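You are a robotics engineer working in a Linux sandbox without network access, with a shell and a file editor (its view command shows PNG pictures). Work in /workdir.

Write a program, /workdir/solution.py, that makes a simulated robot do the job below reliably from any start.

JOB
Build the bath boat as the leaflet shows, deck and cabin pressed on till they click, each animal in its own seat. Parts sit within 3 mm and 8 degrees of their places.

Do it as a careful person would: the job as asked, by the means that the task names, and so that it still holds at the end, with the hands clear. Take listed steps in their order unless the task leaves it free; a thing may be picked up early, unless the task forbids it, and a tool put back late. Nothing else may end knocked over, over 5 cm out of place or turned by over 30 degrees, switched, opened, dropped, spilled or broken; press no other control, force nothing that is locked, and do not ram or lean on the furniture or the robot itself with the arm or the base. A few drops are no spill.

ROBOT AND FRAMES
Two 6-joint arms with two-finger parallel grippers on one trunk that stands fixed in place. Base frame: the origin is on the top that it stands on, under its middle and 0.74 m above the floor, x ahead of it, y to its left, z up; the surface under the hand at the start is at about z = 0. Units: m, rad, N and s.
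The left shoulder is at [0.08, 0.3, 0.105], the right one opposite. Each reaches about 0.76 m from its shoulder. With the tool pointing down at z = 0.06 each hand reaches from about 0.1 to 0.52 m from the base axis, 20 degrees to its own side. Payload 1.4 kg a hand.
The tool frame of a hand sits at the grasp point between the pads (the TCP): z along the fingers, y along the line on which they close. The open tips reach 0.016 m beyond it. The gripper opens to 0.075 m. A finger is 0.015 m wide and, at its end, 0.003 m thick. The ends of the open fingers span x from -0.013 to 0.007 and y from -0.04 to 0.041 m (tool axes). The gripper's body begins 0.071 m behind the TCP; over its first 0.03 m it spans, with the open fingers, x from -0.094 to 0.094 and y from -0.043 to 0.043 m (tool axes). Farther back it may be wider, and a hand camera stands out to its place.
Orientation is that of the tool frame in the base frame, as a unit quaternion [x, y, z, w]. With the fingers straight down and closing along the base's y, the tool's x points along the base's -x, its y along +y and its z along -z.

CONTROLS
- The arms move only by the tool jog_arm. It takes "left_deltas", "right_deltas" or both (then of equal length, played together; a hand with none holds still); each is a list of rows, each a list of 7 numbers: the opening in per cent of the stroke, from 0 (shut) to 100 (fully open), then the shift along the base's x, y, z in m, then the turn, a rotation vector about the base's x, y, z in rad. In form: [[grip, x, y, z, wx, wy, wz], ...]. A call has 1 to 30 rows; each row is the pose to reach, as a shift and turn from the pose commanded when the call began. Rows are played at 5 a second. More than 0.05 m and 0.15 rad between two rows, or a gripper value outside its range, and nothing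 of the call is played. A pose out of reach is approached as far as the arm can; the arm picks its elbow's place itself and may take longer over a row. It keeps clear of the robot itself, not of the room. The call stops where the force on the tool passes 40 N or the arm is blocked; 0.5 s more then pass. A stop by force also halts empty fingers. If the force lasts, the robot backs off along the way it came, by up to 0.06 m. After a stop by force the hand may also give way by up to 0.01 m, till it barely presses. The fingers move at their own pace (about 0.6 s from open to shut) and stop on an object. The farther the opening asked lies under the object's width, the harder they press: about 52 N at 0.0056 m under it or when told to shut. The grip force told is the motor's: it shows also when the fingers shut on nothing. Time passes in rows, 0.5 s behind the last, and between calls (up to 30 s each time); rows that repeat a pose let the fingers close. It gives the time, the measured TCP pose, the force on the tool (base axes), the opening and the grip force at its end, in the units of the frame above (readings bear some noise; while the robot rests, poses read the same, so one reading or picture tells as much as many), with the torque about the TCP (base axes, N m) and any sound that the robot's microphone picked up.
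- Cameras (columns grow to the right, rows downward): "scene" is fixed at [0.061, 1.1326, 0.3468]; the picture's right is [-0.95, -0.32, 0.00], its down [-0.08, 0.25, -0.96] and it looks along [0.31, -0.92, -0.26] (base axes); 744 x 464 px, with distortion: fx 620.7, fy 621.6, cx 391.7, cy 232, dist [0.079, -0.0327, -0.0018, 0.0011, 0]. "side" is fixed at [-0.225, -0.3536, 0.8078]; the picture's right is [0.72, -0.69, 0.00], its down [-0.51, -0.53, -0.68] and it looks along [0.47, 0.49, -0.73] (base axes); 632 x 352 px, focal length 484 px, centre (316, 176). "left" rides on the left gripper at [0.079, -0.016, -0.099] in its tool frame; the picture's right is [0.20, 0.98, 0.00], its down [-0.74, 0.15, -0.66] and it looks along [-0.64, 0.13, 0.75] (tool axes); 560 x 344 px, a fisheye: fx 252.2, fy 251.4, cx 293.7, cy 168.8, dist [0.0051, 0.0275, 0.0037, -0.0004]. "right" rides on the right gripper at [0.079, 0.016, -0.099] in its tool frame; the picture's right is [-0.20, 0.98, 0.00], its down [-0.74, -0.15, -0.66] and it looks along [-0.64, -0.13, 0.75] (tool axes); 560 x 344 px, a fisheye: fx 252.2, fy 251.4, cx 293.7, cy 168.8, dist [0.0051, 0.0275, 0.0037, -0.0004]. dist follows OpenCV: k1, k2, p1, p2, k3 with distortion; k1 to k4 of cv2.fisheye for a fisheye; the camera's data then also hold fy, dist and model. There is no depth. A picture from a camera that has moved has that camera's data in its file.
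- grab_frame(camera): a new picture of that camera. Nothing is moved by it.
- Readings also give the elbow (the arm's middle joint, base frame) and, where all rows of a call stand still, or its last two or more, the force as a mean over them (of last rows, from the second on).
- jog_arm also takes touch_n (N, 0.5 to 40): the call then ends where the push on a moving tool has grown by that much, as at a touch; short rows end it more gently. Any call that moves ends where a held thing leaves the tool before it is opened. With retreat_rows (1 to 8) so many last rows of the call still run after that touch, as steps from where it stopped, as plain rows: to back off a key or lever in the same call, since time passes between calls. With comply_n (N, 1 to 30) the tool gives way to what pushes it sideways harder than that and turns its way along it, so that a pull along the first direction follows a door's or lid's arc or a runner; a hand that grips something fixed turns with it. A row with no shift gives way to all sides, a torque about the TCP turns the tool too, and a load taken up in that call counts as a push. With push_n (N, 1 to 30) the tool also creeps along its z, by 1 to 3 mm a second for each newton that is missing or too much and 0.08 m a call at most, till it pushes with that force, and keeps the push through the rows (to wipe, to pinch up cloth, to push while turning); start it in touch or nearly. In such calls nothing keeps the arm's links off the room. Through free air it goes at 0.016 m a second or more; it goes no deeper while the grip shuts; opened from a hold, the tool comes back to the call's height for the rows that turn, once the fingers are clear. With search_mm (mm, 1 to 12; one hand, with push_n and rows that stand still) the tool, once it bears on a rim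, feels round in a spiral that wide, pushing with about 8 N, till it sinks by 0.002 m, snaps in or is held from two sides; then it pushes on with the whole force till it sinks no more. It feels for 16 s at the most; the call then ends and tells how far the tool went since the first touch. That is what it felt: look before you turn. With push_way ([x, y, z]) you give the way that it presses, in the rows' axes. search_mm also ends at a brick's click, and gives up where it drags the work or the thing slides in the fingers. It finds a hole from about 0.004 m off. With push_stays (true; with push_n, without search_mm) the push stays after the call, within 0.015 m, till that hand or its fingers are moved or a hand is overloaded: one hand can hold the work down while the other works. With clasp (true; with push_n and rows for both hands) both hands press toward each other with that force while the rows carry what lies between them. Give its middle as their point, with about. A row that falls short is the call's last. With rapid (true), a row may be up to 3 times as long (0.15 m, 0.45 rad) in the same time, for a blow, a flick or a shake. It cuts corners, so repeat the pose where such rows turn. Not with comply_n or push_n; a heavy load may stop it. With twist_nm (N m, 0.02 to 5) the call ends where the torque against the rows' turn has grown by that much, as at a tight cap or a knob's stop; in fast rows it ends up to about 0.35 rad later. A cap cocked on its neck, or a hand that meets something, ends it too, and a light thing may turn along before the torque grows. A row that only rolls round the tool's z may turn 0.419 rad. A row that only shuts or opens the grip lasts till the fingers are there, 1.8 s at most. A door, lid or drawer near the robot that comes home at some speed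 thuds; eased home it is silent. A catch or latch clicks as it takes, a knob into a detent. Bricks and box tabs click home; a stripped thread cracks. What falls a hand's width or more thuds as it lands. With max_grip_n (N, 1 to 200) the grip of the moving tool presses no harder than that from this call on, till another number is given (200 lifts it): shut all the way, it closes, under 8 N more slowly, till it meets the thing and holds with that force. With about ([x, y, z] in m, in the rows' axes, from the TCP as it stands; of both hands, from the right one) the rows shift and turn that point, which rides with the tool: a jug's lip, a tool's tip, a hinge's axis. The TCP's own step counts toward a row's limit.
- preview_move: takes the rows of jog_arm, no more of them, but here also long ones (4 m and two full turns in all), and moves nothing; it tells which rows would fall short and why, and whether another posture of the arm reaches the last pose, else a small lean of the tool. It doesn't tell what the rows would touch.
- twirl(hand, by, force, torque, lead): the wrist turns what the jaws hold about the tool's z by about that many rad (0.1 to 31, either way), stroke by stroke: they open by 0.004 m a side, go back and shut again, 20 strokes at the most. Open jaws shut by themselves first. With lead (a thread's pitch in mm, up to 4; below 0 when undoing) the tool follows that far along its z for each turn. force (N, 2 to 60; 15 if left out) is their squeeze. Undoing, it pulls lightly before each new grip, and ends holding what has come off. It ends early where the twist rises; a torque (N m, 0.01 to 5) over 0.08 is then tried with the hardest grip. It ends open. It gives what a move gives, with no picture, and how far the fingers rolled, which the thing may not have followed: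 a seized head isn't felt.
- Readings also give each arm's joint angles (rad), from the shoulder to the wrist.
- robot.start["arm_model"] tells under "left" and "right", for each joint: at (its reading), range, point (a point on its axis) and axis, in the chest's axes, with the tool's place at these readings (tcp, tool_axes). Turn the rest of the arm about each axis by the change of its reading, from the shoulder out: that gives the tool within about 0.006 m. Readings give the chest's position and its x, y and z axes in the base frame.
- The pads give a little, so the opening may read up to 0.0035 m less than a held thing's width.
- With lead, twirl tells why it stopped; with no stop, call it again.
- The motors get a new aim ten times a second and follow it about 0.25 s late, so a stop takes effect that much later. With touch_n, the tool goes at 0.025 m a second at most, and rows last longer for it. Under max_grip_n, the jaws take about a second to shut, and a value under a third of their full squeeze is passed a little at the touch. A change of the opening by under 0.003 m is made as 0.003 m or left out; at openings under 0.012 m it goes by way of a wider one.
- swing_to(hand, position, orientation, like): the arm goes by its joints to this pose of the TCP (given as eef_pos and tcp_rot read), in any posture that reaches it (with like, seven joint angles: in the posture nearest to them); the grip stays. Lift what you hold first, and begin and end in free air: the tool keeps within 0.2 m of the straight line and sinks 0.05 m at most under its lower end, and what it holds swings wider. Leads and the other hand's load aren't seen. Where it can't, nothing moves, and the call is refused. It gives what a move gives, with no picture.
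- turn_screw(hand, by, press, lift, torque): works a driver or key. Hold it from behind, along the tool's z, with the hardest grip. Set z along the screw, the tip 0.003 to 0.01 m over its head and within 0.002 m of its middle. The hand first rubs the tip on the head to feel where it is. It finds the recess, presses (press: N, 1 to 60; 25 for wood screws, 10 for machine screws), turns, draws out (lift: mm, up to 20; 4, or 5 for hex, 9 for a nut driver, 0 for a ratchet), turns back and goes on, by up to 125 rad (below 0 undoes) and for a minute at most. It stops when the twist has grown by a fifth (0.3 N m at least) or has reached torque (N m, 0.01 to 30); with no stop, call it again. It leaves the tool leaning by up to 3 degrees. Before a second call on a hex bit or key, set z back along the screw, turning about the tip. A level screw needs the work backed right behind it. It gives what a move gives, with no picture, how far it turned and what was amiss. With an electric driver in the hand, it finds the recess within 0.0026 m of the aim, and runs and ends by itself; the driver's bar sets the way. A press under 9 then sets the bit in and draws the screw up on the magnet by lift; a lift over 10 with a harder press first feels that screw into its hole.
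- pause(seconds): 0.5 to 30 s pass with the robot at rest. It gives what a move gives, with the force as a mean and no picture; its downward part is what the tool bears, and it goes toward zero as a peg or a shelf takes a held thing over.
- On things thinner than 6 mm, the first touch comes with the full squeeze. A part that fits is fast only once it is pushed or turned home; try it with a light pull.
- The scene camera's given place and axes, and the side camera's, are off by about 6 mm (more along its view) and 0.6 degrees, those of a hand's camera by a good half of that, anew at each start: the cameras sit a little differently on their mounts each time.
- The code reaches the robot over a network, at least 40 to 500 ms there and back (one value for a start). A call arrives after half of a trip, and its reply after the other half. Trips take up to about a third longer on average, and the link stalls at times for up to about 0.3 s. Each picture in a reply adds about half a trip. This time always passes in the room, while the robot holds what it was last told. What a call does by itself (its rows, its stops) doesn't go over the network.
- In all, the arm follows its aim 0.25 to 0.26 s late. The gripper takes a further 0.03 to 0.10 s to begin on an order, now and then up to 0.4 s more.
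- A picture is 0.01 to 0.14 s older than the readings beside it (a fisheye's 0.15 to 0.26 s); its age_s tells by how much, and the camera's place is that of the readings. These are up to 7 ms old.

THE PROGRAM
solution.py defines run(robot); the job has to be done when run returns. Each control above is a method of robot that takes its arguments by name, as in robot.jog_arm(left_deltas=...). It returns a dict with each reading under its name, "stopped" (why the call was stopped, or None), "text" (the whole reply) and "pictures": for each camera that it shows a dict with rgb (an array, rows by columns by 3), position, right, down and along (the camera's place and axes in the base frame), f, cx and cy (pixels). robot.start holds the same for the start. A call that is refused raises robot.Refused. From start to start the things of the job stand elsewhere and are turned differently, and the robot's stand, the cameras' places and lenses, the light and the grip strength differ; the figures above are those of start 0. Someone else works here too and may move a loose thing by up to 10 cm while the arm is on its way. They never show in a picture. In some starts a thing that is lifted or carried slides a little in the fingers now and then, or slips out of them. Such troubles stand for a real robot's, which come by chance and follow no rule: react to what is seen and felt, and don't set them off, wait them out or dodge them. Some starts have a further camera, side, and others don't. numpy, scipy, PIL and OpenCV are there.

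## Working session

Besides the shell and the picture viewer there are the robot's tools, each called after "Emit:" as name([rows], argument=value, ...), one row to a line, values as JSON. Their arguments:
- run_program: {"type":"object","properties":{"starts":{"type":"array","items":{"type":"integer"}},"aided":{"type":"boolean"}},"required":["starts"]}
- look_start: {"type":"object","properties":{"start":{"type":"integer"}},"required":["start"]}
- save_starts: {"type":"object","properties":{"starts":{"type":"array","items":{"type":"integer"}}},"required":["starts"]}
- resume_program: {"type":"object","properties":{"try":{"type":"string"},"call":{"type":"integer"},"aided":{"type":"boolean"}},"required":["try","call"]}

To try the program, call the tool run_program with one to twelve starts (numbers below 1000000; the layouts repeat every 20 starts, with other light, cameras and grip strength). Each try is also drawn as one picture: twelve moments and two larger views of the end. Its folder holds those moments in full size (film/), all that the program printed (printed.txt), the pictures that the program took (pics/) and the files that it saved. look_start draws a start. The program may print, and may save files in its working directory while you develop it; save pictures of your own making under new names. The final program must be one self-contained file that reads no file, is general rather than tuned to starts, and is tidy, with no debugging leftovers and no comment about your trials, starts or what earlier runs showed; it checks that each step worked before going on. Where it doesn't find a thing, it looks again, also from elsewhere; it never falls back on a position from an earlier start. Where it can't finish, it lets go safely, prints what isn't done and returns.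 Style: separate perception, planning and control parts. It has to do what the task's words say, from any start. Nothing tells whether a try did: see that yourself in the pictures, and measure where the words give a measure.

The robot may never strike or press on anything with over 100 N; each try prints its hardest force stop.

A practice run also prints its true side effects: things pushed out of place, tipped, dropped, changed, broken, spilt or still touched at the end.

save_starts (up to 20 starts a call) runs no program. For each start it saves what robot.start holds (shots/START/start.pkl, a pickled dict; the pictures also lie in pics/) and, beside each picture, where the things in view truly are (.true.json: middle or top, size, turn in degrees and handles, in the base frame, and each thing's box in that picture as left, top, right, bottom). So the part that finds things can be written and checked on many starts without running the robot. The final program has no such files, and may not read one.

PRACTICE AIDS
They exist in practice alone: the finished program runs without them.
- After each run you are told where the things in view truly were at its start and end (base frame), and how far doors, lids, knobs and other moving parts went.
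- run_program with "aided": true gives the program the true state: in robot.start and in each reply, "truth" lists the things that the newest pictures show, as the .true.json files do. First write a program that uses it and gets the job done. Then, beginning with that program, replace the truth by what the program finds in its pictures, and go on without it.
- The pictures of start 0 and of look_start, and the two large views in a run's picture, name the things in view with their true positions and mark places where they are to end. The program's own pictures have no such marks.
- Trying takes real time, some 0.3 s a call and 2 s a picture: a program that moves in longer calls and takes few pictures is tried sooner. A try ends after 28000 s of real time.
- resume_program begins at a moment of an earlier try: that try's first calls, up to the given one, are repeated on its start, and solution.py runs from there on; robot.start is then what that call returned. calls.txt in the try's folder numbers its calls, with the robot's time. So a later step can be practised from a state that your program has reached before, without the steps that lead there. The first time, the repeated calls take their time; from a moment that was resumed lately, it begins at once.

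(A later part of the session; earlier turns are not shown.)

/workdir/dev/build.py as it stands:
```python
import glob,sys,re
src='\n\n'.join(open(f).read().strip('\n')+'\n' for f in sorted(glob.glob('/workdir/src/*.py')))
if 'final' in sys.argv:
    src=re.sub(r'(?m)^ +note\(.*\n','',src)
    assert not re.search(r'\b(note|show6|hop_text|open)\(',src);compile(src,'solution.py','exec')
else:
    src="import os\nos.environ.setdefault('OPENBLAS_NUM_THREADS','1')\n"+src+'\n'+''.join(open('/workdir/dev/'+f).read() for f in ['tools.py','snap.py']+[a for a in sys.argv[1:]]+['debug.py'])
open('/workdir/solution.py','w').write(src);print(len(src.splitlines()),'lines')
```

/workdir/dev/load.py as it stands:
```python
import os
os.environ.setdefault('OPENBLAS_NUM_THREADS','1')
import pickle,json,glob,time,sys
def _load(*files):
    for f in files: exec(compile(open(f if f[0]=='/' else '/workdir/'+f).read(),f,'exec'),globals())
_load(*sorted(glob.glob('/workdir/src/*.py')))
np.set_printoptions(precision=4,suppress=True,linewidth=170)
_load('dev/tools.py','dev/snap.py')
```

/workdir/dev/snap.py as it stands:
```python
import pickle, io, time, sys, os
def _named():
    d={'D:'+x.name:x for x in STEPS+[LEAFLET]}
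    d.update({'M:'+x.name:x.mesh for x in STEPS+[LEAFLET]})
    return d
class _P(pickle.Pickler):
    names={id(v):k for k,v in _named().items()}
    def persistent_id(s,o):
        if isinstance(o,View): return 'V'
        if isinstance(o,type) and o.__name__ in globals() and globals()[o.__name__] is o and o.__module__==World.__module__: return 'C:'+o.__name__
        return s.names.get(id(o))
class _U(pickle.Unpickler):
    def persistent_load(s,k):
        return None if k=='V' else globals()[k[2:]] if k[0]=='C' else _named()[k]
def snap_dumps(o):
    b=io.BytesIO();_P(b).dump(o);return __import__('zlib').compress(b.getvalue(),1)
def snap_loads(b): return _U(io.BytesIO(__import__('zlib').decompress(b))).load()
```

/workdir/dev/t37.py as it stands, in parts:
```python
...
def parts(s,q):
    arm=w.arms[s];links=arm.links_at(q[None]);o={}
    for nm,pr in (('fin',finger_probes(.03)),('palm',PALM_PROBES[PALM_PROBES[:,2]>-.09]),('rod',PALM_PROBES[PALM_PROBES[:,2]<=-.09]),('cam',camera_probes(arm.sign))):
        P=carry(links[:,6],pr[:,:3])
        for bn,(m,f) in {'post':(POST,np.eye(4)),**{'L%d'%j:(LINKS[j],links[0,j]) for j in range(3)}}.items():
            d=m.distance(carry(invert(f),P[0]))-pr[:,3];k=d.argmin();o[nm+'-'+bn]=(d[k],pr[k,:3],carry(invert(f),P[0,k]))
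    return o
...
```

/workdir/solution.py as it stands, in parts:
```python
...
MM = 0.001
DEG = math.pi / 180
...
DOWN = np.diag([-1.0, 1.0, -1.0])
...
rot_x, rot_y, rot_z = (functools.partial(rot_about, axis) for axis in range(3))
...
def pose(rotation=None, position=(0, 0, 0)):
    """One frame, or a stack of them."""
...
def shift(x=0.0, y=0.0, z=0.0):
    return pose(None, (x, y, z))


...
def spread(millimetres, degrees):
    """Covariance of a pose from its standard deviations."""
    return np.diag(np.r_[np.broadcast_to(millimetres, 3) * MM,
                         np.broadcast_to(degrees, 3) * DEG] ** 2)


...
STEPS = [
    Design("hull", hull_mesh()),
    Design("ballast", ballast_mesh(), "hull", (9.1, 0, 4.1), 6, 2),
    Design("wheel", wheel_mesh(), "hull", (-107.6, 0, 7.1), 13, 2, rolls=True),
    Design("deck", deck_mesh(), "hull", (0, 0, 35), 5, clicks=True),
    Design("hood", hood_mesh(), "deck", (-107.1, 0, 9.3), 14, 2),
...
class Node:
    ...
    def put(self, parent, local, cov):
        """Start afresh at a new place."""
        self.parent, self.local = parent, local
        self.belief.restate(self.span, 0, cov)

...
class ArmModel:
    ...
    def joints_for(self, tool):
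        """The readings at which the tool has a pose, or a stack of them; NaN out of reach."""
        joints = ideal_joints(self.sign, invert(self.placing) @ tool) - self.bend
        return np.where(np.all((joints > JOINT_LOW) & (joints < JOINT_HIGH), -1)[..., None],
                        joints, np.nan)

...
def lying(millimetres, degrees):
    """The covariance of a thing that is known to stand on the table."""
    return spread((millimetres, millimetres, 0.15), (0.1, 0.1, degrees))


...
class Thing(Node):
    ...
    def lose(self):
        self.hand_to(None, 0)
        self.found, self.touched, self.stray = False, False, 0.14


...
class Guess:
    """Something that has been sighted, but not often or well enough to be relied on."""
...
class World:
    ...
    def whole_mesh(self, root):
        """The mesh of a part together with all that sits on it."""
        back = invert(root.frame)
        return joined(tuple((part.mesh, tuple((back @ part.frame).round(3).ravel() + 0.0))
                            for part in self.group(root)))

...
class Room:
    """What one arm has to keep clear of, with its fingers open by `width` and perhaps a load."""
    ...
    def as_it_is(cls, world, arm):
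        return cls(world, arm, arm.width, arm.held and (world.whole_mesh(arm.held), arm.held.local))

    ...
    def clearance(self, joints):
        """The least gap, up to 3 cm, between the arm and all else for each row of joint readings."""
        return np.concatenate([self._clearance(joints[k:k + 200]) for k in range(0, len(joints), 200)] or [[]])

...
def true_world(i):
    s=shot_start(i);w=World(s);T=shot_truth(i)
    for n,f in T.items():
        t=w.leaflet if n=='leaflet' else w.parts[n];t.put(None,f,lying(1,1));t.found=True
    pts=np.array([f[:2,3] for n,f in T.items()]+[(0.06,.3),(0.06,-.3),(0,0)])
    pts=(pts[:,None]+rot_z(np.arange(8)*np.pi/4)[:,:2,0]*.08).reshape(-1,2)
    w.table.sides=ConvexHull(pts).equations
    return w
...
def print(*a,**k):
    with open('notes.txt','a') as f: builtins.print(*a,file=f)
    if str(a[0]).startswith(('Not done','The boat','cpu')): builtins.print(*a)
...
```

View /workdir/runs/077_start369/film.png

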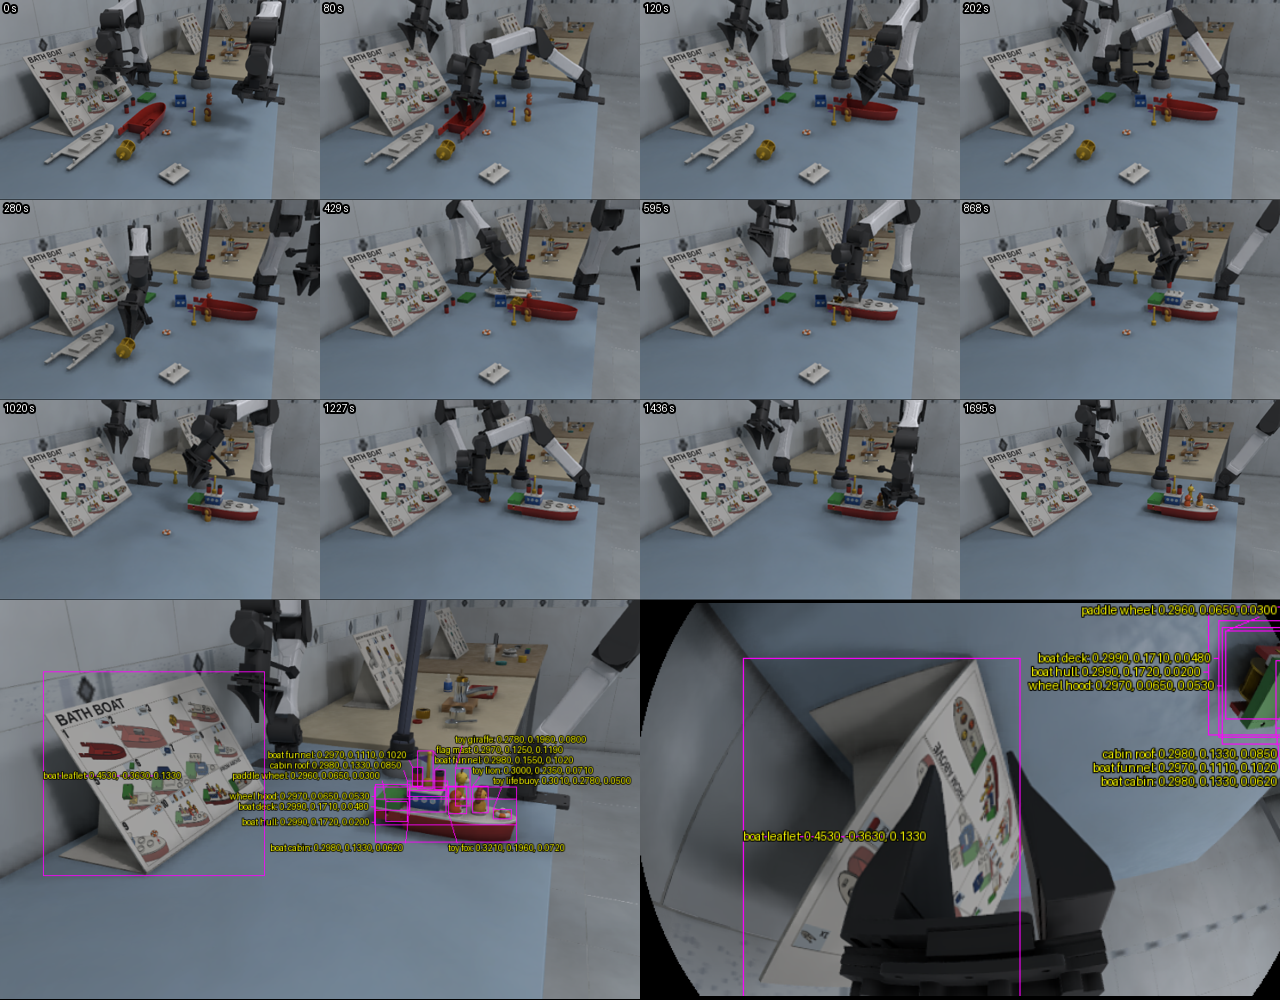

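```bash
cd /workdir/dev && python3 build.py final && python3 lint.py; awk 'length>120{print FILENAME": "FNR}' ../solution.py; cd ..; diff final_075.py solution.py
```

```text
3441 lines
[]
1856a1857
>                 world.guesses.append(Guess(world.whole_mesh(root), root.frame, 1.9))  # still to be kept clear of
2242c2243,2244
<     "lion": ANIMAL_PINCHES + [Pinch((-2, 0, 35.7), 32, ACROSS, (6, 3), 2.0, False)],
---
>     "lion": ANIMAL_PINCHES + [Pinch((-2, 0, 35.7), 32, ACROSS, (6, 3), 2.0, False),
>                               Pinch((-2, 0, 35.7), 31.5, (75, 105, 255, 285), (6, 3), 4.0, False)],
2500,2503c2502,2517
<     roundabout = np.where(grasps.clear_table(np.eye(4)), seating + 3 * HOP_COST, np.inf)
<     onward = {arm: np.minimum(seats[arm], roundabout) for arm in arms}
<     rests = [np.eye(4)] + [part.rest] * bool(part.rest[2, 2] < 0.97)
<     return cheapest([straight] + [hop_to_table(world, part, rest, picks, onward) for rest in rests])
---
> 
>     def hops(goal, rests):
>         """Hops that leave the part as in `goal`, or lying so that one more hop can."""
>         roundabout = np.where(grasps.clear_table(goal), seating + 3 * HOP_COST, np.inf)
>         onward = {arm: np.minimum(seats[arm], roundabout) for arm in arms}
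>         return [hop_to_table(world, part, rest, picks, onward) for rest in [goal, *rests]]
> 
>     if part.rest[2, 2] > 0.97:
>         return cheapest([straight, *hops(np.eye(4), [])])
>     return cheapest([straight, *hops(np.eye(4), [part.rest])]) or cheapest(hops(atilt(part), part.mesh.rests[1:]))
> 
> 
> def atilt(part):
>     """A fallen part stood up all but a little, which leaves the hand more room; let go, it rights itself."""
>     frame = pose(rot_exp(unit(np.cross(part.rest[2, :3], UP)) * 10 * DEG))
>     return raised(frame, -carry(frame, part.mesh.corners)[:, 2].min())
3044a3059,3060
>             if back == 0:
>                 part.denials = -2  # in the fingers' shadow it may be too dark to be known
```

```bash
cd /workdir; cp solution.py final_078.py; rm -rf src_078; cp -r src src_078; cd dev; cat > e163.py <<'EOF'
from load import *
import load,resource
w=true_world(369);H=pose(rot_z(89*DEG),np.array([0.298,0.173,0]));h=w.parts['hull'];h.put(None,H,lying(1,1))
for d in STEPS[1:11]: w.parts[d.name].put(w.parts[d.base],shift(*np.array(d.seat)*MM),spread(.5,.5))
arm=w.arms['left'];print(Room.as_it_is(w,arm).clearance(arm.joints[None]))
h.lose();t=time.time();w.guesses.append(load.Guess(w.whole_mesh(h),h.frame,1.9))
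q=arm.joints_for(pose(DOWN,np.array([0.3,0.13,0.18])))
print(Room.as_it_is(w,arm).clearance(np.array([arm.joints,q])),time.time()-t,resource.getrusage(0).ru_maxrss//1024)
EOF
python3 e163.py; md5sum ../solution.py
```

```text
[0.028]
[0.028  0.0258] 0.3417508602142334 175
d0efec03021a8f00ba451e0ccd70ad71  ../solution.py
```

Emit:
run_program(starts=[370,371,372,373,374,375])

```text
start 370: the program ran to its end; ended at 971 s after 498 calls; force stops 0; side effects: none; picture: runs/078_start370/film.png
truly, at the start (base frame, m): boat hull middle [0.293, -0.279, 0.02], turned -3.0 degrees; ballast weight middle [0.31, -0.722, 0.008], turned -179.0 degrees; paddle wheel middle [0.359, -0.16, 0.022], turned 138.0 degrees; wheel hood middle [0.499, -0.576, 0.008], turned 101.0 degrees; cabin roof middle [0.245, 0.178, 0.012], turned -173.0 degrees; boat funnel middle [0.224, -0.509, 0.017], turned 41.0 degrees; boat funnel middle [0.352, -0.578, 0.017], turned -11.0 degrees; flag mast middle [0.474, -0.646, 0.034], turned -174.0 degrees; toy lifebuoy middle [0.389, -0.375, 0.005], turned 121.0 degrees; toy lion middle [0.239, -0.64, 0.026], turned -33.0 degrees; toy giraffe middle [0.375, -0.688, 0.035], turned 125.0 degrees; toy fox middle [0.234, -0.461, 0.027], turned -38.0 degrees; boat deck middle [0.369, 0.042, 0.013], turned -9.0 degrees; boat cabin middle [0.395, -0.515, 0.017], turned -100.0 degrees
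truly, at the end (base frame, m): boat hull middle [0.192, -0.053, 0.02], turned -75.0 degrees; ballast weight middle [0.195, -0.063, 0.012], turned -75.0 degrees; paddle wheel middle [0.165, 0.051, 0.03], turned -76.0 degrees; wheel hood middle [0.166, 0.051, 0.053], turned 104.0 degrees; cabin roof middle [0.182, -0.015, 0.085], turned 104.0 degrees; boat funnel middle [0.177, 0.006, 0.102], turned 153.0 degrees; boat funnel middle [0.188, -0.037, 0.102], turned 92.0 degrees; flag mast middle [0.181, -0.007, 0.119], turned -77.0 degrees; toy lifebuoy middle [0.219, -0.156, 0.05], turned 180.0 degrees; toy lion middle [0.208, -0.114, 0.071], turned -76.0 degrees; toy giraffe middle [0.219, -0.071, 0.08], turned -75.0 degrees; toy fox middle [0.177, -0.082, 0.072], turned -76.0 degrees; boat deck middle [0.192, -0.053, 0.048], turned -76.0 degrees; boat cabin middle [0.183, -0.016, 0.062], turned 104.0 degrees
The boat is built.

start 371: the program ran to its end; ended at 1330 s after 654 calls; force stops 0; side effects: none; picture: runs/078_start371/film.png
truly, at the start (base frame, m): boat hull middle [0.358, 0.367, 0.02], turned -47.0 degrees; ballast weight middle [0.174, -0.111, 0.008], turned -130.0 degrees; paddle wheel middle [0.639, 0.414, 0.022], turned 57.0 degrees; wheel hood middle [0.153, -0.225, 0.008], turned -142.0 degrees; cabin roof middle [0.514, 0.485, 0.012], turned -46.0 degrees; boat funnel middle [0.371, -0.174, 0.017], turned -35.0 degrees; boat funnel middle [0.379, 0.171, 0.017], turned 106.0 degrees; flag mast middle [0.442, -0.281, 0.034], turned 117.0 degrees; toy lifebuoy middle [0.222, 0.274, 0.005], turned 116.0 degrees; toy lion middle [0.228, -0.07, 0.026], turned 39.0 degrees; toy giraffe middle [0.025, -0.172, 0.035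], turned 131.0 degrees; toy fox middle [0.316, -0.113, 0.027], turned -162.0 degrees; boat deck middle [0.534, 0.164, 0.013], turned -139.0 degrees; boat cabin middle [0.323, 0.114, 0.017], turned 170.0 degrees; boat leaflet middle [0.605, -0.027, 0.133], turned -135.0 degrees
truly, at the end (base frame, m): boat hull middle [0.395, 0.372, 0.02], turned -14.0 degrees; ballast weight middle [0.405, 0.369, 0.012], turned -14.0 degrees; paddle wheel middle [0.291, 0.397, 0.03], turned -14.0 degrees; wheel hood middle [0.291, 0.398, 0.053], turned 165.0 degrees; cabin roof middle [0.358, 0.381, 0.085], turned -15.0 degrees; boat funnel middle [0.337, 0.387, 0.102], turned -5.0 degrees; boat funnel middle [0.379, 0.376, 0.102], turned 133.0 degrees; flag mast middle [0.35, 0.383, 0.119], turned -15.0 degrees; toy lifebuoy middle [0.498, 0.346, 0.05], turned 91.0 degrees; toy lion middle [0.457, 0.356, 0.071], turned -10.0 degrees; toy giraffe middle [0.423, 0.387, 0.08], turned -14.0 degrees; toy fox middle [0.413, 0.345, 0.072], turned -15.0 degrees; boat deck middle [0.394, 0.372, 0.048], turned -14.0 degrees; boat cabin middle [0.358, 0.381, 0.062], turned 166.0 degrees
At the giraffe: the right arm fell short.
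At the giraffe: the right arm fell short.
At the giraffe: the right arm fell short.
At the giraffe: the right arm fell short.
The boat is built.

start 372: the program ran to its end; ended at 1329 s after 596 calls; force stops 0; side effects: none; picture: runs/078_start372/film.png
truly, at the start (base frame, m): boat hull middle [0.436, 0.134, 0.02], turned -139.0 degrees; ballast weight middle [0.268, 0.007, 0.008], turned -16.0 degrees; paddle wheel middle [0.445, 0.423, 0.022], turned -164.0 degrees; wheel hood middle [0.268, -0.169, 0.008], turned -57.0 degrees; cabin roof middle [0.589, 0.525, 0.012], turned 151.0 degrees; boat funnel middle [0.196, 0.082, 0.017], turned -178.0 degrees; boat funnel middle [0.307, 0.121, 0.017], turned 164.0 degrees; flag mast middle [0.269, 0.234, 0.034], turned -125.0 degrees; toy lifebuoy middle [0.4, 0.294, 0.005], turned 132.0 degrees; toy lion middle [0.326, -0.314, 0.026], turned -170.0 degrees; toy giraffe middle [0.344, 0.25, 0.035], turned 27.0 degrees; toy fox middle [0.104, 0.18, 0.027], turned -81.0 degrees; boat deck middle [0.616, 0.15, 0.013], turned -135.0 degrees; boat cabin middle [0.417, -0.054, 0.017], turned -17.0 degrees; boat leaflet middle [0.571, -0.164, 0.133], turned -135.0 degrees
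truly, at the end (base frame, m): boat hull middle [0.438, 0.136, 0.02], turned -139.0 degrees; ballast weight middle [0.43, 0.128, 0.012], turned 41.0 degrees; paddle wheel middle [0.52, 0.206, 0.03], turned -139.0 degrees; wheel hood middle [0.518, 0.207, 0.053], turned 41.0 degrees; cabin roof middle [0.467, 0.161, 0.085], turned 41.0 degrees; boat funnel middle [0.451, 0.146, 0.102], turned -131.0 degrees; boat funnel middle [0.484, 0.175, 0.102], turned -157.0 degrees; flag mast middle [0.474, 0.166, 0.119], turned -143.0 degrees; toy lifebuoy middle [0.359, 0.065, 0.05], turned 117.0 degrees; toy lion middle [0.391, 0.094, 0.071], turned -139.0 degrees; toy giraffe middle [0.434, 0.104, 0.08], turned -140.0 degrees; toy fox middle [0.406, 0.135, 0.072], turned -138.0 degrees; boat deck middle [0.439, 0.136, 0.048], turned -139.0 degrees; boat cabin middle [0.467, 0.161, 0.062], turned 41.0 degrees; boat leaflet middle [0.571, -0.164, 0.133], turned -135.0 degrees
At the deck: the deck isn't seen where it was.
At the fox: the fox lies otherwise than planned for.
The giraffe has left its seat.
The boat is built.

start 373: the program ran to its end; ended at 1065 s after 503 calls; force stops 0; side effects: none; picture: runs/078_start373/film.png
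truly, at the start (base frame, m): boat hull middle [0.366, 0.29, 0.02], turned -90.0 degrees; ballast weight middle [0.283, 0.324, 0.008], turned -125.0 degrees; paddle wheel middle [0.316, 0.517, 0.022], turned -106.0 degrees; wheel hood middle [0.276, -0.201, 0.008], turned -27.0 degrees; cabin roof middle [0.292, 0.636, 0.012], turned 140.0 degrees; boat funnel middle [0.447, 0.079, 0.017], turned -169.0 degrees; boat funnel middle [0.428, 0.124, 0.017], turned 81.0 degrees; flag mast middle [0.464, 0.195, 0.034], turned -58.0 degrees; toy lifebuoy middle [0.22, 0.401, 0.005], turned -35.0 degrees; toy lion middle [0.498, -0.014, 0.026], turned 169.0 degrees; toy giraffe middle [0.202, 0.058, 0.035], turned 45.0 degrees; toy fox middle [0.302, 0.124, 0.027], turned 39.0 degrees; boat deck middle [0.477, 0.473, 0.013], turned -89.0 degrees; boat cabin middle [0.331, 0.052, 0.017], turned 99.0 degrees; boat leaflet middle [0.664, 0.271, 0.133], turned -88.0 degrees
truly, at the end (base frame, m): boat hull middle [0.348, 0.251, 0.02], turned 31.0 degrees; ballast weight middle [0.356, 0.257, 0.012], turned -149.0 degrees; paddle wheel middle [0.256, 0.196, 0.03], turned -149.0 degrees; wheel hood middle [0.256, 0.196, 0.053], turned 31.0 degrees; cabin roof middle [0.314, 0.231, 0.085], turned 31.0 degrees; boat funnel middle [0.333, 0.243, 0.102], turned -140.0 degrees; boat funnel middle [0.295, 0.22, 0.102], turned 88.0 degrees; flag mast middle [0.307, 0.227, 0.119], turned 31.0 degrees; toy lifebuoy middle [0.438, 0.307, 0.05], turned -58.0 degrees; toy lion middle [0.402, 0.285, 0.071], turned 28.0 degrees; toy giraffe middle [0.357, 0.282, 0.08], turned 31.0 degrees; toy fox middle [0.379, 0.246, 0.072], turned 32.0 degrees; boat deck middle [0.347, 0.251,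 0.048], turned 31.0 degrees; boat cabin middle [0.315, 0.231, 0.062], turned -149.0 degrees
At the deck: the deck has slipped.
The fox has left its seat.
The boat is built.

start 374: the program ran to its end; ended at 989 s after 528 calls; force stops 0; side effects: none; picture: runs/078_start374/film.png
truly, at the start (base frame, m): boat hull middle [0.324, 0.267, 0.02], turned -81.0 degrees; ballast weight middle [0.447, 0.206, 0.008], turned 38.0 degrees; paddle wheel middle [0.276, 0.71, 0.022], turned -63.0 degrees; wheel hood middle [0.314, -0.056, 0.008], turned -119.0 degrees; cabin roof middle [0.168, 0.532, 0.012], turned 4.0 degrees; boat funnel middle [0.215, 0.174, 0.017], turned 62.0 degrees; boat funnel middle [0.604, 0.014, 0.017], turned -3.0 degrees; flag mast middle [0.207, -0.122, 0.034], turned 22.0 degrees; toy lifebuoy middle [0.284, 0.078, 0.005], turned -27.0 degrees; toy lion middle [0.434, 0.314, 0.026], turned -104.0 degrees; toy giraffe middle [0.46, 0.033, 0.035], turned -162.0 degrees; toy fox middle [0.406, 0.074, 0.027], turned -26.0 degrees; boat deck middle [0.372, 0.535, 0.013], turned -24.0 degrees; boat cabin middle [0.496, -0.1, 0.017], turned -77.0 degrees; boat leaflet middle [0.654, 0.26, 0.133], turned -94.0 degrees
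truly, at the end (base frame, m): boat hull middle [0.316, 0.327, 0.02], turned -105.0 degrees; ballast weight middle [0.313, 0.317, 0.012], turned 75.0 degrees; paddle wheel middle [0.344, 0.431, 0.03], turned -105.0 degrees; wheel hood middle [0.344, 0.431, 0.053], turned -105.0 degrees; cabin roof middle [0.326, 0.364, 0.085], turned 75.0 degrees; boat funnel middle [0.321, 0.343, 0.102], turned 100.0 degrees; boat funnel middle [0.332, 0.386, 0.102], turned 36.0 degrees; flag mast middle [0.328, 0.372, 0.119], turned -104.0 degrees; toy lifebuoy middle [0.288, 0.224, 0.05], turned 0.0 degrees; toy lion middle [0.299, 0.266, 0.071], turned -105.0 degrees; toy giraffe middle [0.33, 0.298, 0.08], turned -107.0 degrees; toy fox middle [0.289, 0.31, 0.072], turned -110.0 degrees; boat deck middle [0.316, 0.328, 0.048], turned -105.0 degrees; boat cabin middle [0.326, 0.364, 0.062], turned 75.0 degrees
At the hood: the left arm finds no way.
At the cabin: the cabin isn't seen where it was.
The boat is built.

start 375: the program ran to its end; ended at 986 s after 522 calls; force stops 0; side effects: none; picture: runs/078_start375/film.png
truly, at the start (base frame, m): boat hull middle [0.236, 0.209, 0.02], turned -100.0 degrees; ballast weight middle [0.326, -0.224, 0.008], turned 139.0 degrees; paddle wheel middle [0.094, 0.127, 0.022], turned 31.0 degrees; wheel hood middle [0.406, -0.042, 0.008], turned -97.0 degrees; cabin roof middle [0.232, 0.541, 0.012], turned 49.0 degrees; boat funnel middle [0.338, 0.188, 0.017], turned -129.0 degrees; boat funnel middle [0.449, 0.223, 0.017], turned 97.0 degrees; flag mast middle [0.371, -0.345, 0.034], turned -11.0 degrees; toy lifebuoy middle [0.118, 0.454, 0.005], turned 115.0 degrees; toy lion middle [0.242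, -0.158, 0.026], turned 98.0 degrees; toy giraffe middle [0.204, 0.016, 0.035], turned 124.0 degrees; toy fox middle [0.103, -0.061, 0.027], turned -67.0 degrees; boat deck middle [0.484, 0.513, 0.013], turned -172.0 degrees; boat cabin middle [0.526, -0.265, 0.017], turned 40.0 degrees; boat leaflet middle [0.618, 0.114, 0.133], turned -89.0 degrees
truly, at the end (base frame, m): boat hull middle [0.318, 0.342, 0.02], turned 135.0 degrees; ballast weight middle [0.311, 0.35, 0.012], turned 135.0 degrees; paddle wheel middle [0.394, 0.266, 0.03], turned 135.0 degrees; wheel hood middle [0.395, 0.267, 0.053], turned -45.0 degrees; cabin roof middle [0.345, 0.315, 0.085], turned -44.0 degrees; boat funnel middle [0.329, 0.33, 0.102], turned -92.0 degrees; boat funnel middle [0.36, 0.299, 0.102], turned 103.0 degrees; flag mast middle [0.35, 0.309, 0.119], turned 135.0 degrees; toy lifebuoy middle [0.242, 0.416, 0.05], turned 45.0 degrees; toy lion middle [0.273, 0.386, 0.071], turned 136.0 degrees; toy giraffe middle [0.286, 0.344, 0.08], turned 136.0 degrees; toy fox middle [0.316, 0.374, 0.072], turned 134.0 degrees; boat deck middle [0.319, 0.342, 0.048], turned 135.0 degrees; boat cabin middle [0.346, 0.315, 0.062], turned 136.0 degrees
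The boat is built.
```

```bash
cd /workdir/dev; cat > j078a.txt <<'EOF'
370: boat hull middle [0.192, -0.053, 0.02], turned -75.0 degrees; ballast weight middle [0.195, -0.063, 0.012], turned -75.0 degrees; paddle wheel middle [0.165, 0.051, 0.03], turned -76.0 degrees; wheel hood middle [0.166, 0.051, 0.053], turned 104.0 degrees; cabin roof middle [0.182, -0.015, 0.085], turned 104.0 degrees; boat funnel middle [0.177, 0.006, 0.102], turned 153.0 degrees; boat funnel middle [0.188, -0.037, 0.102], turned 92.0 degrees; flag mast middle [0.181, -0.007, 0.119], turned -77.0 degrees; toy lifebuoy middle [0.219, -0.156, 0.05], turned 180.0 degrees; toy lion middle [0.208, -0.114, 0.071], turned -76.0 degrees; toy giraffe middle [0.219, -0.071, 0.08], turned -75.0 degrees; toy fox middle [0.177, -0.082, 0.072], turned -76.0 degrees; boat deck middle [0.192, -0.053, 0.048], turned -76.0 degrees; boat cabin middle [0.183, -0.016, 0.062], turned 104.0 degrees
371: boat hull middle [0.395, 0.372, 0.02], turned -14.0 degrees; ballast weight middle [0.405, 0.369, 0.012], turned -14.0 degrees; paddle wheel middle [0.291, 0.397, 0.03], turned -14.0 degrees; wheel hood middle [0.291, 0.398, 0.053], turned 165.0 degrees; cabin roof middle [0.358, 0.381, 0.085], turned -15.0 degrees; boat funnel middle [0.337, 0.387, 0.102], turned -5.0 degrees; boat funnel middle [0.379, 0.376, 0.102], turned 133.0 degrees; flag mast middle [0.35, 0.383, 0.119], turned -15.0 degrees; toy lifebuoy middle [0.498, 0.346, 0.05], turned 91.0 degrees; toy lion middle [0.457, 0.356, 0.071], turned -10.0 degrees; toy giraffe middle [0.423, 0.387, 0.08], turned -14.0 degrees; toy fox middle [0.413, 0.345, 0.072], turned -15.0 degrees; boat deck middle [0.394, 0.372, 0.048], turned -14.0 degrees; boat cabin middle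 [0.358, 0.381, 0.062], turned 166.0 degrees
372: boat hull middle [0.438, 0.136, 0.02], turned -139.0 degrees; ballast weight middle [0.43, 0.128, 0.012], turned 41.0 degrees; paddle wheel middle [0.52, 0.206, 0.03], turned -139.0 degrees; wheel hood middle [0.518, 0.207, 0.053], turned 41.0 degrees; cabin roof middle [0.467, 0.161, 0.085], turned 41.0 degrees; boat funnel middle [0.451, 0.146, 0.102], turned -131.0 degrees; boat funnel middle [0.484, 0.175, 0.102], turned -157.0 degrees; flag mast middle [0.474, 0.166, 0.119], turned -143.0 degrees; toy lifebuoy middle [0.359, 0.065, 0.05], turned 117.0 degrees; toy lion middle [0.391, 0.094, 0.071], turned -139.0 degrees; toy giraffe middle [0.434, 0.104, 0.08], turned -140.0 degrees; toy fox middle [0.406, 0.135, 0.072], turned -138.0 degrees; boat deck middle [0.439, 0.136, 0.048], turned -139.0 degrees; boat cabin middle [0.467, 0.161, 0.062], turned 41.0 degrees
373: boat hull middle [0.348, 0.251, 0.02], turned 31.0 degrees; ballast weight middle [0.356, 0.257, 0.012], turned -149.0 degrees; paddle wheel middle [0.256, 0.196, 0.03], turned -149.0 degrees; wheel hood middle [0.256, 0.196, 0.053], turned 31.0 degrees; cabin roof middle [0.314, 0.231, 0.085], turned 31.0 degrees; boat funnel middle [0.333, 0.243, 0.102], turned -140.0 degrees; boat funnel middle [0.295, 0.22, 0.102], turned 88.0 degrees; flag mast middle [0.307, 0.227, 0.119], turned 31.0 degrees; toy lifebuoy middle [0.438, 0.307, 0.05], turned -58.0 degrees; toy lion middle [0.402, 0.285, 0.071], turned 28.0 degrees; toy giraffe middle [0.357, 0.282, 0.08], turned 31.0 degrees; toy fox middle [0.379, 0.246, 0.072], turned 32.0 degrees; boat deck middle [0.347, 0.251, 0.048], turned 31.0 degrees; boat cabin middle [0.315, 0.231, 0.062], turned -149.0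 degrees
374: boat hull middle [0.316, 0.327, 0.02], turned -105.0 degrees; ballast weight middle [0.313, 0.317, 0.012], turned 75.0 degrees; paddle wheel middle [0.344, 0.431, 0.03], turned -105.0 degrees; wheel hood middle [0.344, 0.431, 0.053], turned -105.0 degrees; cabin roof middle [0.326, 0.364, 0.085], turned 75.0 degrees; boat funnel middle [0.321, 0.343, 0.102], turned 100.0 degrees; boat funnel middle [0.332, 0.386, 0.102], turned 36.0 degrees; flag mast middle [0.328, 0.372, 0.119], turned -104.0 degrees; toy lifebuoy middle [0.288, 0.224, 0.05], turned 0.0 degrees; toy lion middle [0.299, 0.266, 0.071], turned -105.0 degrees; toy giraffe middle [0.33, 0.298, 0.08], turned -107.0 degrees; toy fox middle [0.289, 0.31, 0.072], turned -110.0 degrees; boat deck middle [0.316, 0.328, 0.048], turned -105.0 degrees; boat cabin middle [0.326, 0.364, 0.062], turned 75.0 degrees
375: boat hull middle [0.318, 0.342, 0.02], turned 135.0 degrees; ballast weight middle [0.311, 0.35, 0.012], turned 135.0 degrees; paddle wheel middle [0.394, 0.266, 0.03], turned 135.0 degrees; wheel hood middle [0.395, 0.267, 0.053], turned -45.0 degrees; cabin roof middle [0.345, 0.315, 0.085], turned -44.0 degrees; boat funnel middle [0.329, 0.33, 0.102], turned -92.0 degrees; boat funnel middle [0.36, 0.299, 0.102], turned 103.0 degrees; flag mast middle [0.35, 0.309, 0.119], turned 135.0 degrees; toy lifebuoy middle [0.242, 0.416, 0.05], turned 45.0 degrees; toy lion middle [0.273, 0.386, 0.071], turned 136.0 degrees; toy giraffe middle [0.286, 0.344, 0.08], turned 136.0 degrees; toy fox middle [0.316, 0.374, 0.072], turned 134.0 degrees; boat deck middle [0.319, 0.342, 0.048], turned 135.0 degrees; boat cabin middle [0.346, 0.315, 0.062], turned 136.0 degrees
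EOF
python3 judge.py < j078a.txt
```

```text
370 n=13 missing set() worst 1.8 mm (wheel hood), 2 deg (flag mast)
371 n=13 missing set() worst 1.1 mm (toy fox), 4 deg (toy lion)
372 n=13 missing set() worst 1.8 mm (toy lifebuoy), 4 deg (flag mast)
373 n=13 missing set() worst 1.7 mm (toy lifebuoy), 3 deg (toy lion)
374 n=13 missing set() worst 1.6 mm (toy fox), 5 deg (toy fox)
375 n=13 missing set() worst 1.5 mm (wheel hood), 1 deg (cabin roof)
```

Emit:
run_program(starts=[376,377,378,379,380,381])

```text
start 376: the program ran to its end; ended at 1067 s after 526 calls; force stops 0; side effects: none; picture: runs/079_start376/film.png
truly, at the start (base frame, m): boat hull middle [0.287, 0.316, 0.02], turned 129.0 degrees; ballast weight middle [0.215, 0.167, 0.008], turned 166.0 degrees; paddle wheel middle [0.505, 0.381, 0.022], turned -24.0 degrees; wheel hood middle [0.146, -0.149, 0.008], turned -58.0 degrees; cabin roof middle [0.663, 0.585, 0.012], turned 95.0 degrees; boat funnel middle [0.238, -0.015, 0.017], turned -32.0 degrees; boat funnel middle [0.348, -0.283, 0.017], turned -27.0 degrees; flag mast middle [0.036, -0.094, 0.034], turned 33.0 degrees; toy lifebuoy middle [0.573, 0.332, 0.005], turned 13.0 degrees; toy lion middle [0.43, 0.052, 0.026], turned 106.0 degrees; toy giraffe middle [0.314, 0.053, 0.035], turned 58.0 degrees; toy fox middle [0.162, 0.231, 0.027], turned 142.0 degrees; boat deck middle [0.589, 0.186, 0.013], turned -140.0 degrees; boat cabin middle [0.334, -0.086, 0.017], turned 152.0 degrees; boat leaflet middle [0.597, -0.046, 0.133], turned -135.0 degrees
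truly, at the end (base frame, m): boat hull middle [0.354, 0.323, 0.02], turned 120.0 degrees; ballast weight middle [0.349, 0.332, 0.012], turned 120.0 degrees; paddle wheel middle [0.407, 0.23, 0.03], turned -60.0 degrees; wheel hood middle [0.406, 0.23, 0.053], turned 120.0 degrees; cabin roof middle [0.373, 0.29, 0.085], turned 119.0 degrees; boat funnel middle [0.362, 0.309, 0.102], turned 6.0 degrees; boat funnel middle [0.384, 0.271, 0.102], turned 91.0 degrees; flag mast middle [0.377, 0.282, 0.119], turned 119.0 degrees; toy lifebuoy middle [0.301, 0.416, 0.05], turned 134.0 degrees; toy lion middle [0.323, 0.379, 0.071], turned 120.0 degrees; toy giraffe middle [0.323, 0.334, 0.08], turned 119.0 degrees; toy fox middle [0.361, 0.355, 0.072], turned 117.0 degrees; boat deck middle [0.354, 0.323, 0.048], turned 119.0 degrees; boat cabin middle [0.373, 0.29, 0.062], turned 119.0 degrees; boat leaflet middle [0.597, -0.046, 0.133], turned -135.0 degrees
At the lion: the lion doesn't sit right.
The boat is built.

start 377: the program ran to its end; ended at 1065 s after 550 calls; force stops 0; side effects: none; picture: runs/079_start377/film.png
truly, at the start (base frame, m): boat hull middle [0.429, 0.123, 0.02], turned -135.0 degrees; ballast weight middle [0.105, -0.195, 0.008], turned -145.0 degrees; paddle wheel middle [0.456, -0.011, 0.022], turned 92.0 degrees; wheel hood middle [0.271, 0.131, 0.008], turned 168.0 degrees; cabin roof middle [0.567, 0.309, 0.012], turned 52.0 degrees; boat funnel middle [0.211, -0.145, 0.017], turned 64.0 degrees; boat funnel middle [0.263, -0.166, 0.017], turned 89.0 degrees; flag mast middle [0.417, 0.231, 0.034], turned -63.0 degrees; toy lifebuoy middle [0.378, 0.31, 0.005], turned -131.0 degrees; toy lion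 middle [0.066, -0.074, 0.026], turned 134.0 degrees; toy giraffe middle [0.161, -0.084, 0.035], turned 44.0 degrees; toy fox middle [0.408, -0.095, 0.027], turned -78.0 degrees; boat deck middle [0.658, 0.17, 0.013], turned -133.0 degrees; boat cabin middle [0.343, -0.138, 0.017], turned 62.0 degrees; boat leaflet middle [0.612, -0.106, 0.133], turned -135.0 degrees
truly, at the end (base frame, m): boat hull middle [0.218, 0.03, 0.02], turned -28.0 degrees; ballast weight middle [0.227, 0.025, 0.012], turned -28.0 degrees; paddle wheel middle [0.123, 0.079, 0.03], turned 152.0 degrees; wheel hood middle [0.122, 0.08, 0.053], turned 153.0 degrees; cabin roof middle [0.183, 0.048, 0.085], turned -28.0 degrees; boat funnel middle [0.203, 0.038, 0.102], turned 80.0 degrees; boat funnel middle [0.164, 0.058, 0.102], turned 128.0 degrees; flag mast middle [0.176, 0.052, 0.119], turned -28.0 degrees; toy lifebuoy middle [0.312, -0.02, 0.05], turned 107.0 degrees; toy lion middle [0.274, 0.0, 0.071], turned -28.0 degrees; toy giraffe middle [0.249, 0.038, 0.08], turned -29.0 degrees; toy fox middle [0.229, 0.0, 0.072], turned -28.0 degrees; boat deck middle [0.217, 0.03, 0.048], turned -28.0 degrees; boat cabin middle [0.184, 0.048, 0.062], turned -28.0 degrees
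At the deck: the deck isn't seen where it was.
The boat is built.

start 378: the program ran to its end; ended at 1042 s after 534 calls; force stops 0; side effects: none; picture: runs/079_start378/film.png
truly, at the start (base frame, m): boat hull middle [0.318, 0.15, 0.02], turned -91.0 degrees; ballast weight middle [0.301, -0.037, 0.008], turned 45.0 degrees; paddle wheel middle [0.146, 0.153, 0.022], turned -24.0 degrees; wheel hood middle [0.256, -0.267, 0.008], turned -89.0 degrees; cabin roof middle [0.323, 0.626, 0.012], turned 154.0 degrees; boat funnel middle [0.43, 0.096, 0.017], turned 149.0 degrees; boat funnel middle [0.189, 0.046, 0.017], turned -128.0 degrees; flag mast middle [0.423, -0.018, 0.034], turned -107.0 degrees; toy lifebuoy middle [0.146, 0.581, 0.005], turned 36.0 degrees; toy lion middle [0.474, 0.201, 0.026], turned -146.0 degrees; toy giraffe middle [0.153, -0.134, 0.035], turned 144.0 degrees; toy fox middle [0.106, -0.035, 0.027], turned -49.0 degrees; boat deck middle [0.349, 0.44, 0.013], turned -24.0 degrees; boat cabin middle [0.42, -0.19, 0.017], turned -48.0 degrees; boat leaflet middle [0.61, 0.125, 0.133], turned -91.0 degrees
truly, at the end (base frame, m): boat hull middle [0.306, 0.155, 0.02], turned -73.0 degrees; ballast weight middle [0.31, 0.145, 0.012], turned 107.0 degrees; paddle wheel middle [0.275, 0.258, 0.03], turned -73.0 degrees; wheel hood middle [0.275, 0.258, 0.053], turned -73.0 degrees; cabin roof middle [0.295, 0.192, 0.085], turned 107.0 degrees; boat funnel middle [0.288, 0.214, 0.102], turned 144.0 degrees; boat funnel middle [0.301, 0.172, 0.102], turned -90.0 degrees; flag mast middle [0.292, 0.2, 0.119], turned -72.0 degrees; toy lifebuoy middle [0.337, 0.053, 0.05], turned -73.0 degrees; toy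 lion middle [0.325, 0.094, 0.071], turned -68.0 degrees; toy giraffe middle [0.333, 0.139, 0.08], turned -73.0 degrees; toy fox middle [0.294, 0.126, 0.072], turned -71.0 degrees; boat deck middle [0.306, 0.156, 0.048], turned -73.0 degrees; boat cabin middle [0.295, 0.192, 0.062], turned 107.0 degrees
At the deck: the deck has slipped.
At the hood: the hood isn't seen where it was.
The boat is built.

start 379: the program ran to its end; ended at 939 s after 459 calls; force stops 0; side effects: none; picture: runs/079_start379/film.png
truly, at the start (base frame, m): boat hull middle [0.371, 0.185, 0.02], turned -90.0 degrees; ballast weight middle [0.429, -0.202, 0.008], turned 45.0 degrees; paddle wheel middle [0.211, 0.255, 0.022], turned 73.0 degrees; wheel hood middle [0.212, -0.205, 0.008], turned 144.0 degrees; cabin roof middle [0.309, 0.428, 0.012], turned -30.0 degrees; boat funnel middle [0.228, 0.192, 0.017], turned 52.0 degrees; boat funnel middle [0.522, -0.107, 0.017], turned -35.0 degrees; flag mast middle [0.481, -0.05, 0.034], turned -58.0 degrees; toy lifebuoy middle [0.242, 0.517, 0.005], turned 71.0 degrees; toy lion middle [0.579, -0.139, 0.026], turned -97.0 degrees; toy giraffe middle [0.51, 0.006, 0.035], turned -17.0 degrees; toy fox middle [0.355, 0.011, 0.027], turned -49.0 degrees; boat deck middle [0.486, 0.381, 0.013], turned -90.0 degrees; boat cabin middle [0.222, 0.076, 0.017], turned 105.0 degrees; boat leaflet middle [0.651, 0.188, 0.133], turned -89.0 degrees
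truly, at the end (base frame, m): boat hull middle [0.248, -0.076, 0.02], turned -28.0 degrees; ballast weight middle [0.257, -0.081, 0.012], turned -28.0 degrees; paddle wheel middle [0.153, -0.026, 0.03], turned -28.0 degrees; wheel hood middle [0.153, -0.027, 0.053], turned 152.0 degrees; cabin roof middle [0.214, -0.058, 0.085], turned -28.0 degrees; boat funnel middle [0.233, -0.068, 0.102], turned -2.0 degrees; boat funnel middle [0.194, -0.048, 0.102], turned 1.0 degrees; flag mast middle [0.206, -0.054, 0.119], turned -27.0 degrees; toy lifebuoy middle [0.343, -0.125, 0.05], turned -27.0 degrees; toy lion middle [0.305, -0.105, 0.071], turned -27.0 degrees; toy giraffe middle [0.28, -0.068, 0.08], turned -24.0 degrees; toy fox middle [0.26, -0.106, 0.072], turned -29.0 degrees; boat deck middle [0.248, -0.076, 0.048], turned -28.0 degrees; boat cabin middle [0.214, -0.058, 0.062], turned -28.0 degrees
At the lifebuoy: the fingers missed the lifebuoy.
At the lifebuoy: the lifebuoy lies otherwise than planned for.
The boat is built.

start 380: the program ran to its end; ended at 921 s after 428 calls; force stops 0; side effects: none; picture: runs/079_start380/film.png
truly, at the start (base frame, m): boat hull middle [0.333, 0.373, 0.02], turned 91.0 degrees; ballast weight middle [0.497, 0.14, 0.008], turned 137.0 degrees; paddle wheel middle [0.303, 0.645, 0.022], turned -134.0 degrees; wheel hood middle [0.299, -0.211, 0.008], turned 70.0 degrees; cabin roof middle [0.13, 0.501, 0.012], turned -113.0 degrees; boat funnel middle [0.415, 0.322, 0.017], turned -146.0 degrees; boat funnel middle [0.244, 0.216, 0.017], turned 137.0 degrees; flag mast middle [0.14, 0.248, 0.034], turned 21.0 degrees; toy lifebuoy middle [0.445, 0.228, 0.005], turned 14.0 degrees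; toy lion middle [0.367, 0.022, 0.026], turned 24.0 degrees; toy giraffe middle [0.371, 0.17, 0.035], turned -10.0 degrees; toy fox middle [0.434, -0.014, 0.027], turned 153.0 degrees; boat deck middle [0.476, 0.501, 0.013], turned -92.0 degrees; boat cabin middle [0.462, -0.08, 0.017], turned 89.0 degrees; boat leaflet middle [0.66, 0.348, 0.133], turned -90.0 degrees
truly, at the end (base frame, m): boat hull middle [0.223, 0.024, 0.02], turned 62.0 degrees; ballast weight middle [0.227, 0.033, 0.012], turned 62.0 degrees; paddle wheel middle [0.172, -0.07, 0.03], turned 62.0 degrees; wheel hood middle [0.171, -0.071, 0.053], turned -118.0 degrees; cabin roof middle [0.205, -0.01, 0.085], turned 62.0 degrees; boat funnel middle [0.194, -0.029, 0.102], turned 159.0 degrees; boat funnel middle [0.216, 0.01, 0.102], turned 104.0 degrees; flag mast middle [0.201, -0.017, 0.119], turned 61.0 degrees; toy lifebuoy middle [0.272, 0.118, 0.05], turned -13.0 degrees; toy lion middle [0.252, 0.08, 0.071], turned 61.0 degrees; toy giraffe middle [0.215, 0.056, 0.08], turned 61.0 degrees; toy fox middle [0.253, 0.035, 0.072], turned 61.0 degrees; boat deck middle [0.222, 0.024, 0.048], turned 62.0 degrees; boat cabin middle [0.205, -0.01, 0.062], turned 62.0 degrees
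The boat is built.

start 381: the program ran to its end; ended at 828 s after 454 calls; force stops 0; side effects: none; picture: runs/079_start381/film.png
truly, at the start (base frame, m): boat hull middle [0.331, -0.112, 0.02], turned -45.0 degrees; ballast weight middle [0.529, -0.089, 0.008], turned -106.0 degrees; paddle wheel middle [0.109, -0.049, 0.022], turned -33.0 degrees; wheel hood middle [0.506, -0.292, 0.008], turned 61.0 degrees; cabin roof middle [0.124, -0.171, 0.012], turned 108.0 degrees; boat funnel middle [0.701, -0.123, 0.017], turned -94.0 degrees; boat funnel middle [0.536, -0.205, 0.017], turned 84.0 degrees; flag mast middle [0.243, -0.144, 0.034], turned -120.0 degrees; toy lifebuoy middle [0.194, -0.229, 0.005], turned 129.0 degrees; toy lion middle [0.613, -0.288, 0.026], turned -46.0 degrees; toy giraffe middle [0.428, -0.094, 0.035], turned 112.0 degrees; toy fox middle [0.299, -0.282, 0.027], turned -2.0 degrees; boat deck middle [0.278, 0.119, 0.013], turned -44.0 degrees; boat cabin middle [0.484, -0.434, 0.017], turned -104.0 degrees; boat leaflet middle [0.559, 0.094, 0.133], turned -46.0 degrees
truly, at the end (base frame, m): boat hull middle [0.348, -0.129, 0.02], turned 135.0 degrees; ballast weight middle [0.341, -0.121, 0.012], turned 135.0 degrees; paddle wheel middle [0.425, -0.204, 0.03], turned -45.0 degrees; wheel hood middle [0.425, -0.204, 0.053], turned 135.0 degrees; cabin roof middle [0.376, -0.156, 0.085], turned 136.0 degrees; boat funnel middle [0.361, -0.141, 0.102], turned -97.0 degrees; boat funnel middle [0.392, -0.172, 0.102], turned 89.0 degrees; flag mast middle [0.382, -0.162, 0.119], turned 137.0 degrees; toy lifebuoy middle [0.272, -0.054, 0.05], turned -179.0 degrees; toy lion middle [0.304, -0.085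, 0.071], turned 136.0 degrees; toy giraffe middle [0.316, -0.128, 0.08], turned 136.0 degrees; toy fox middle [0.347, -0.096, 0.072], turned 131.0 degrees; boat deck middle [0.349, -0.129, 0.048], turned 135.0 degrees; boat cabin middle [0.376, -0.156, 0.062], turned -44.0 degrees
The boat is built.
```

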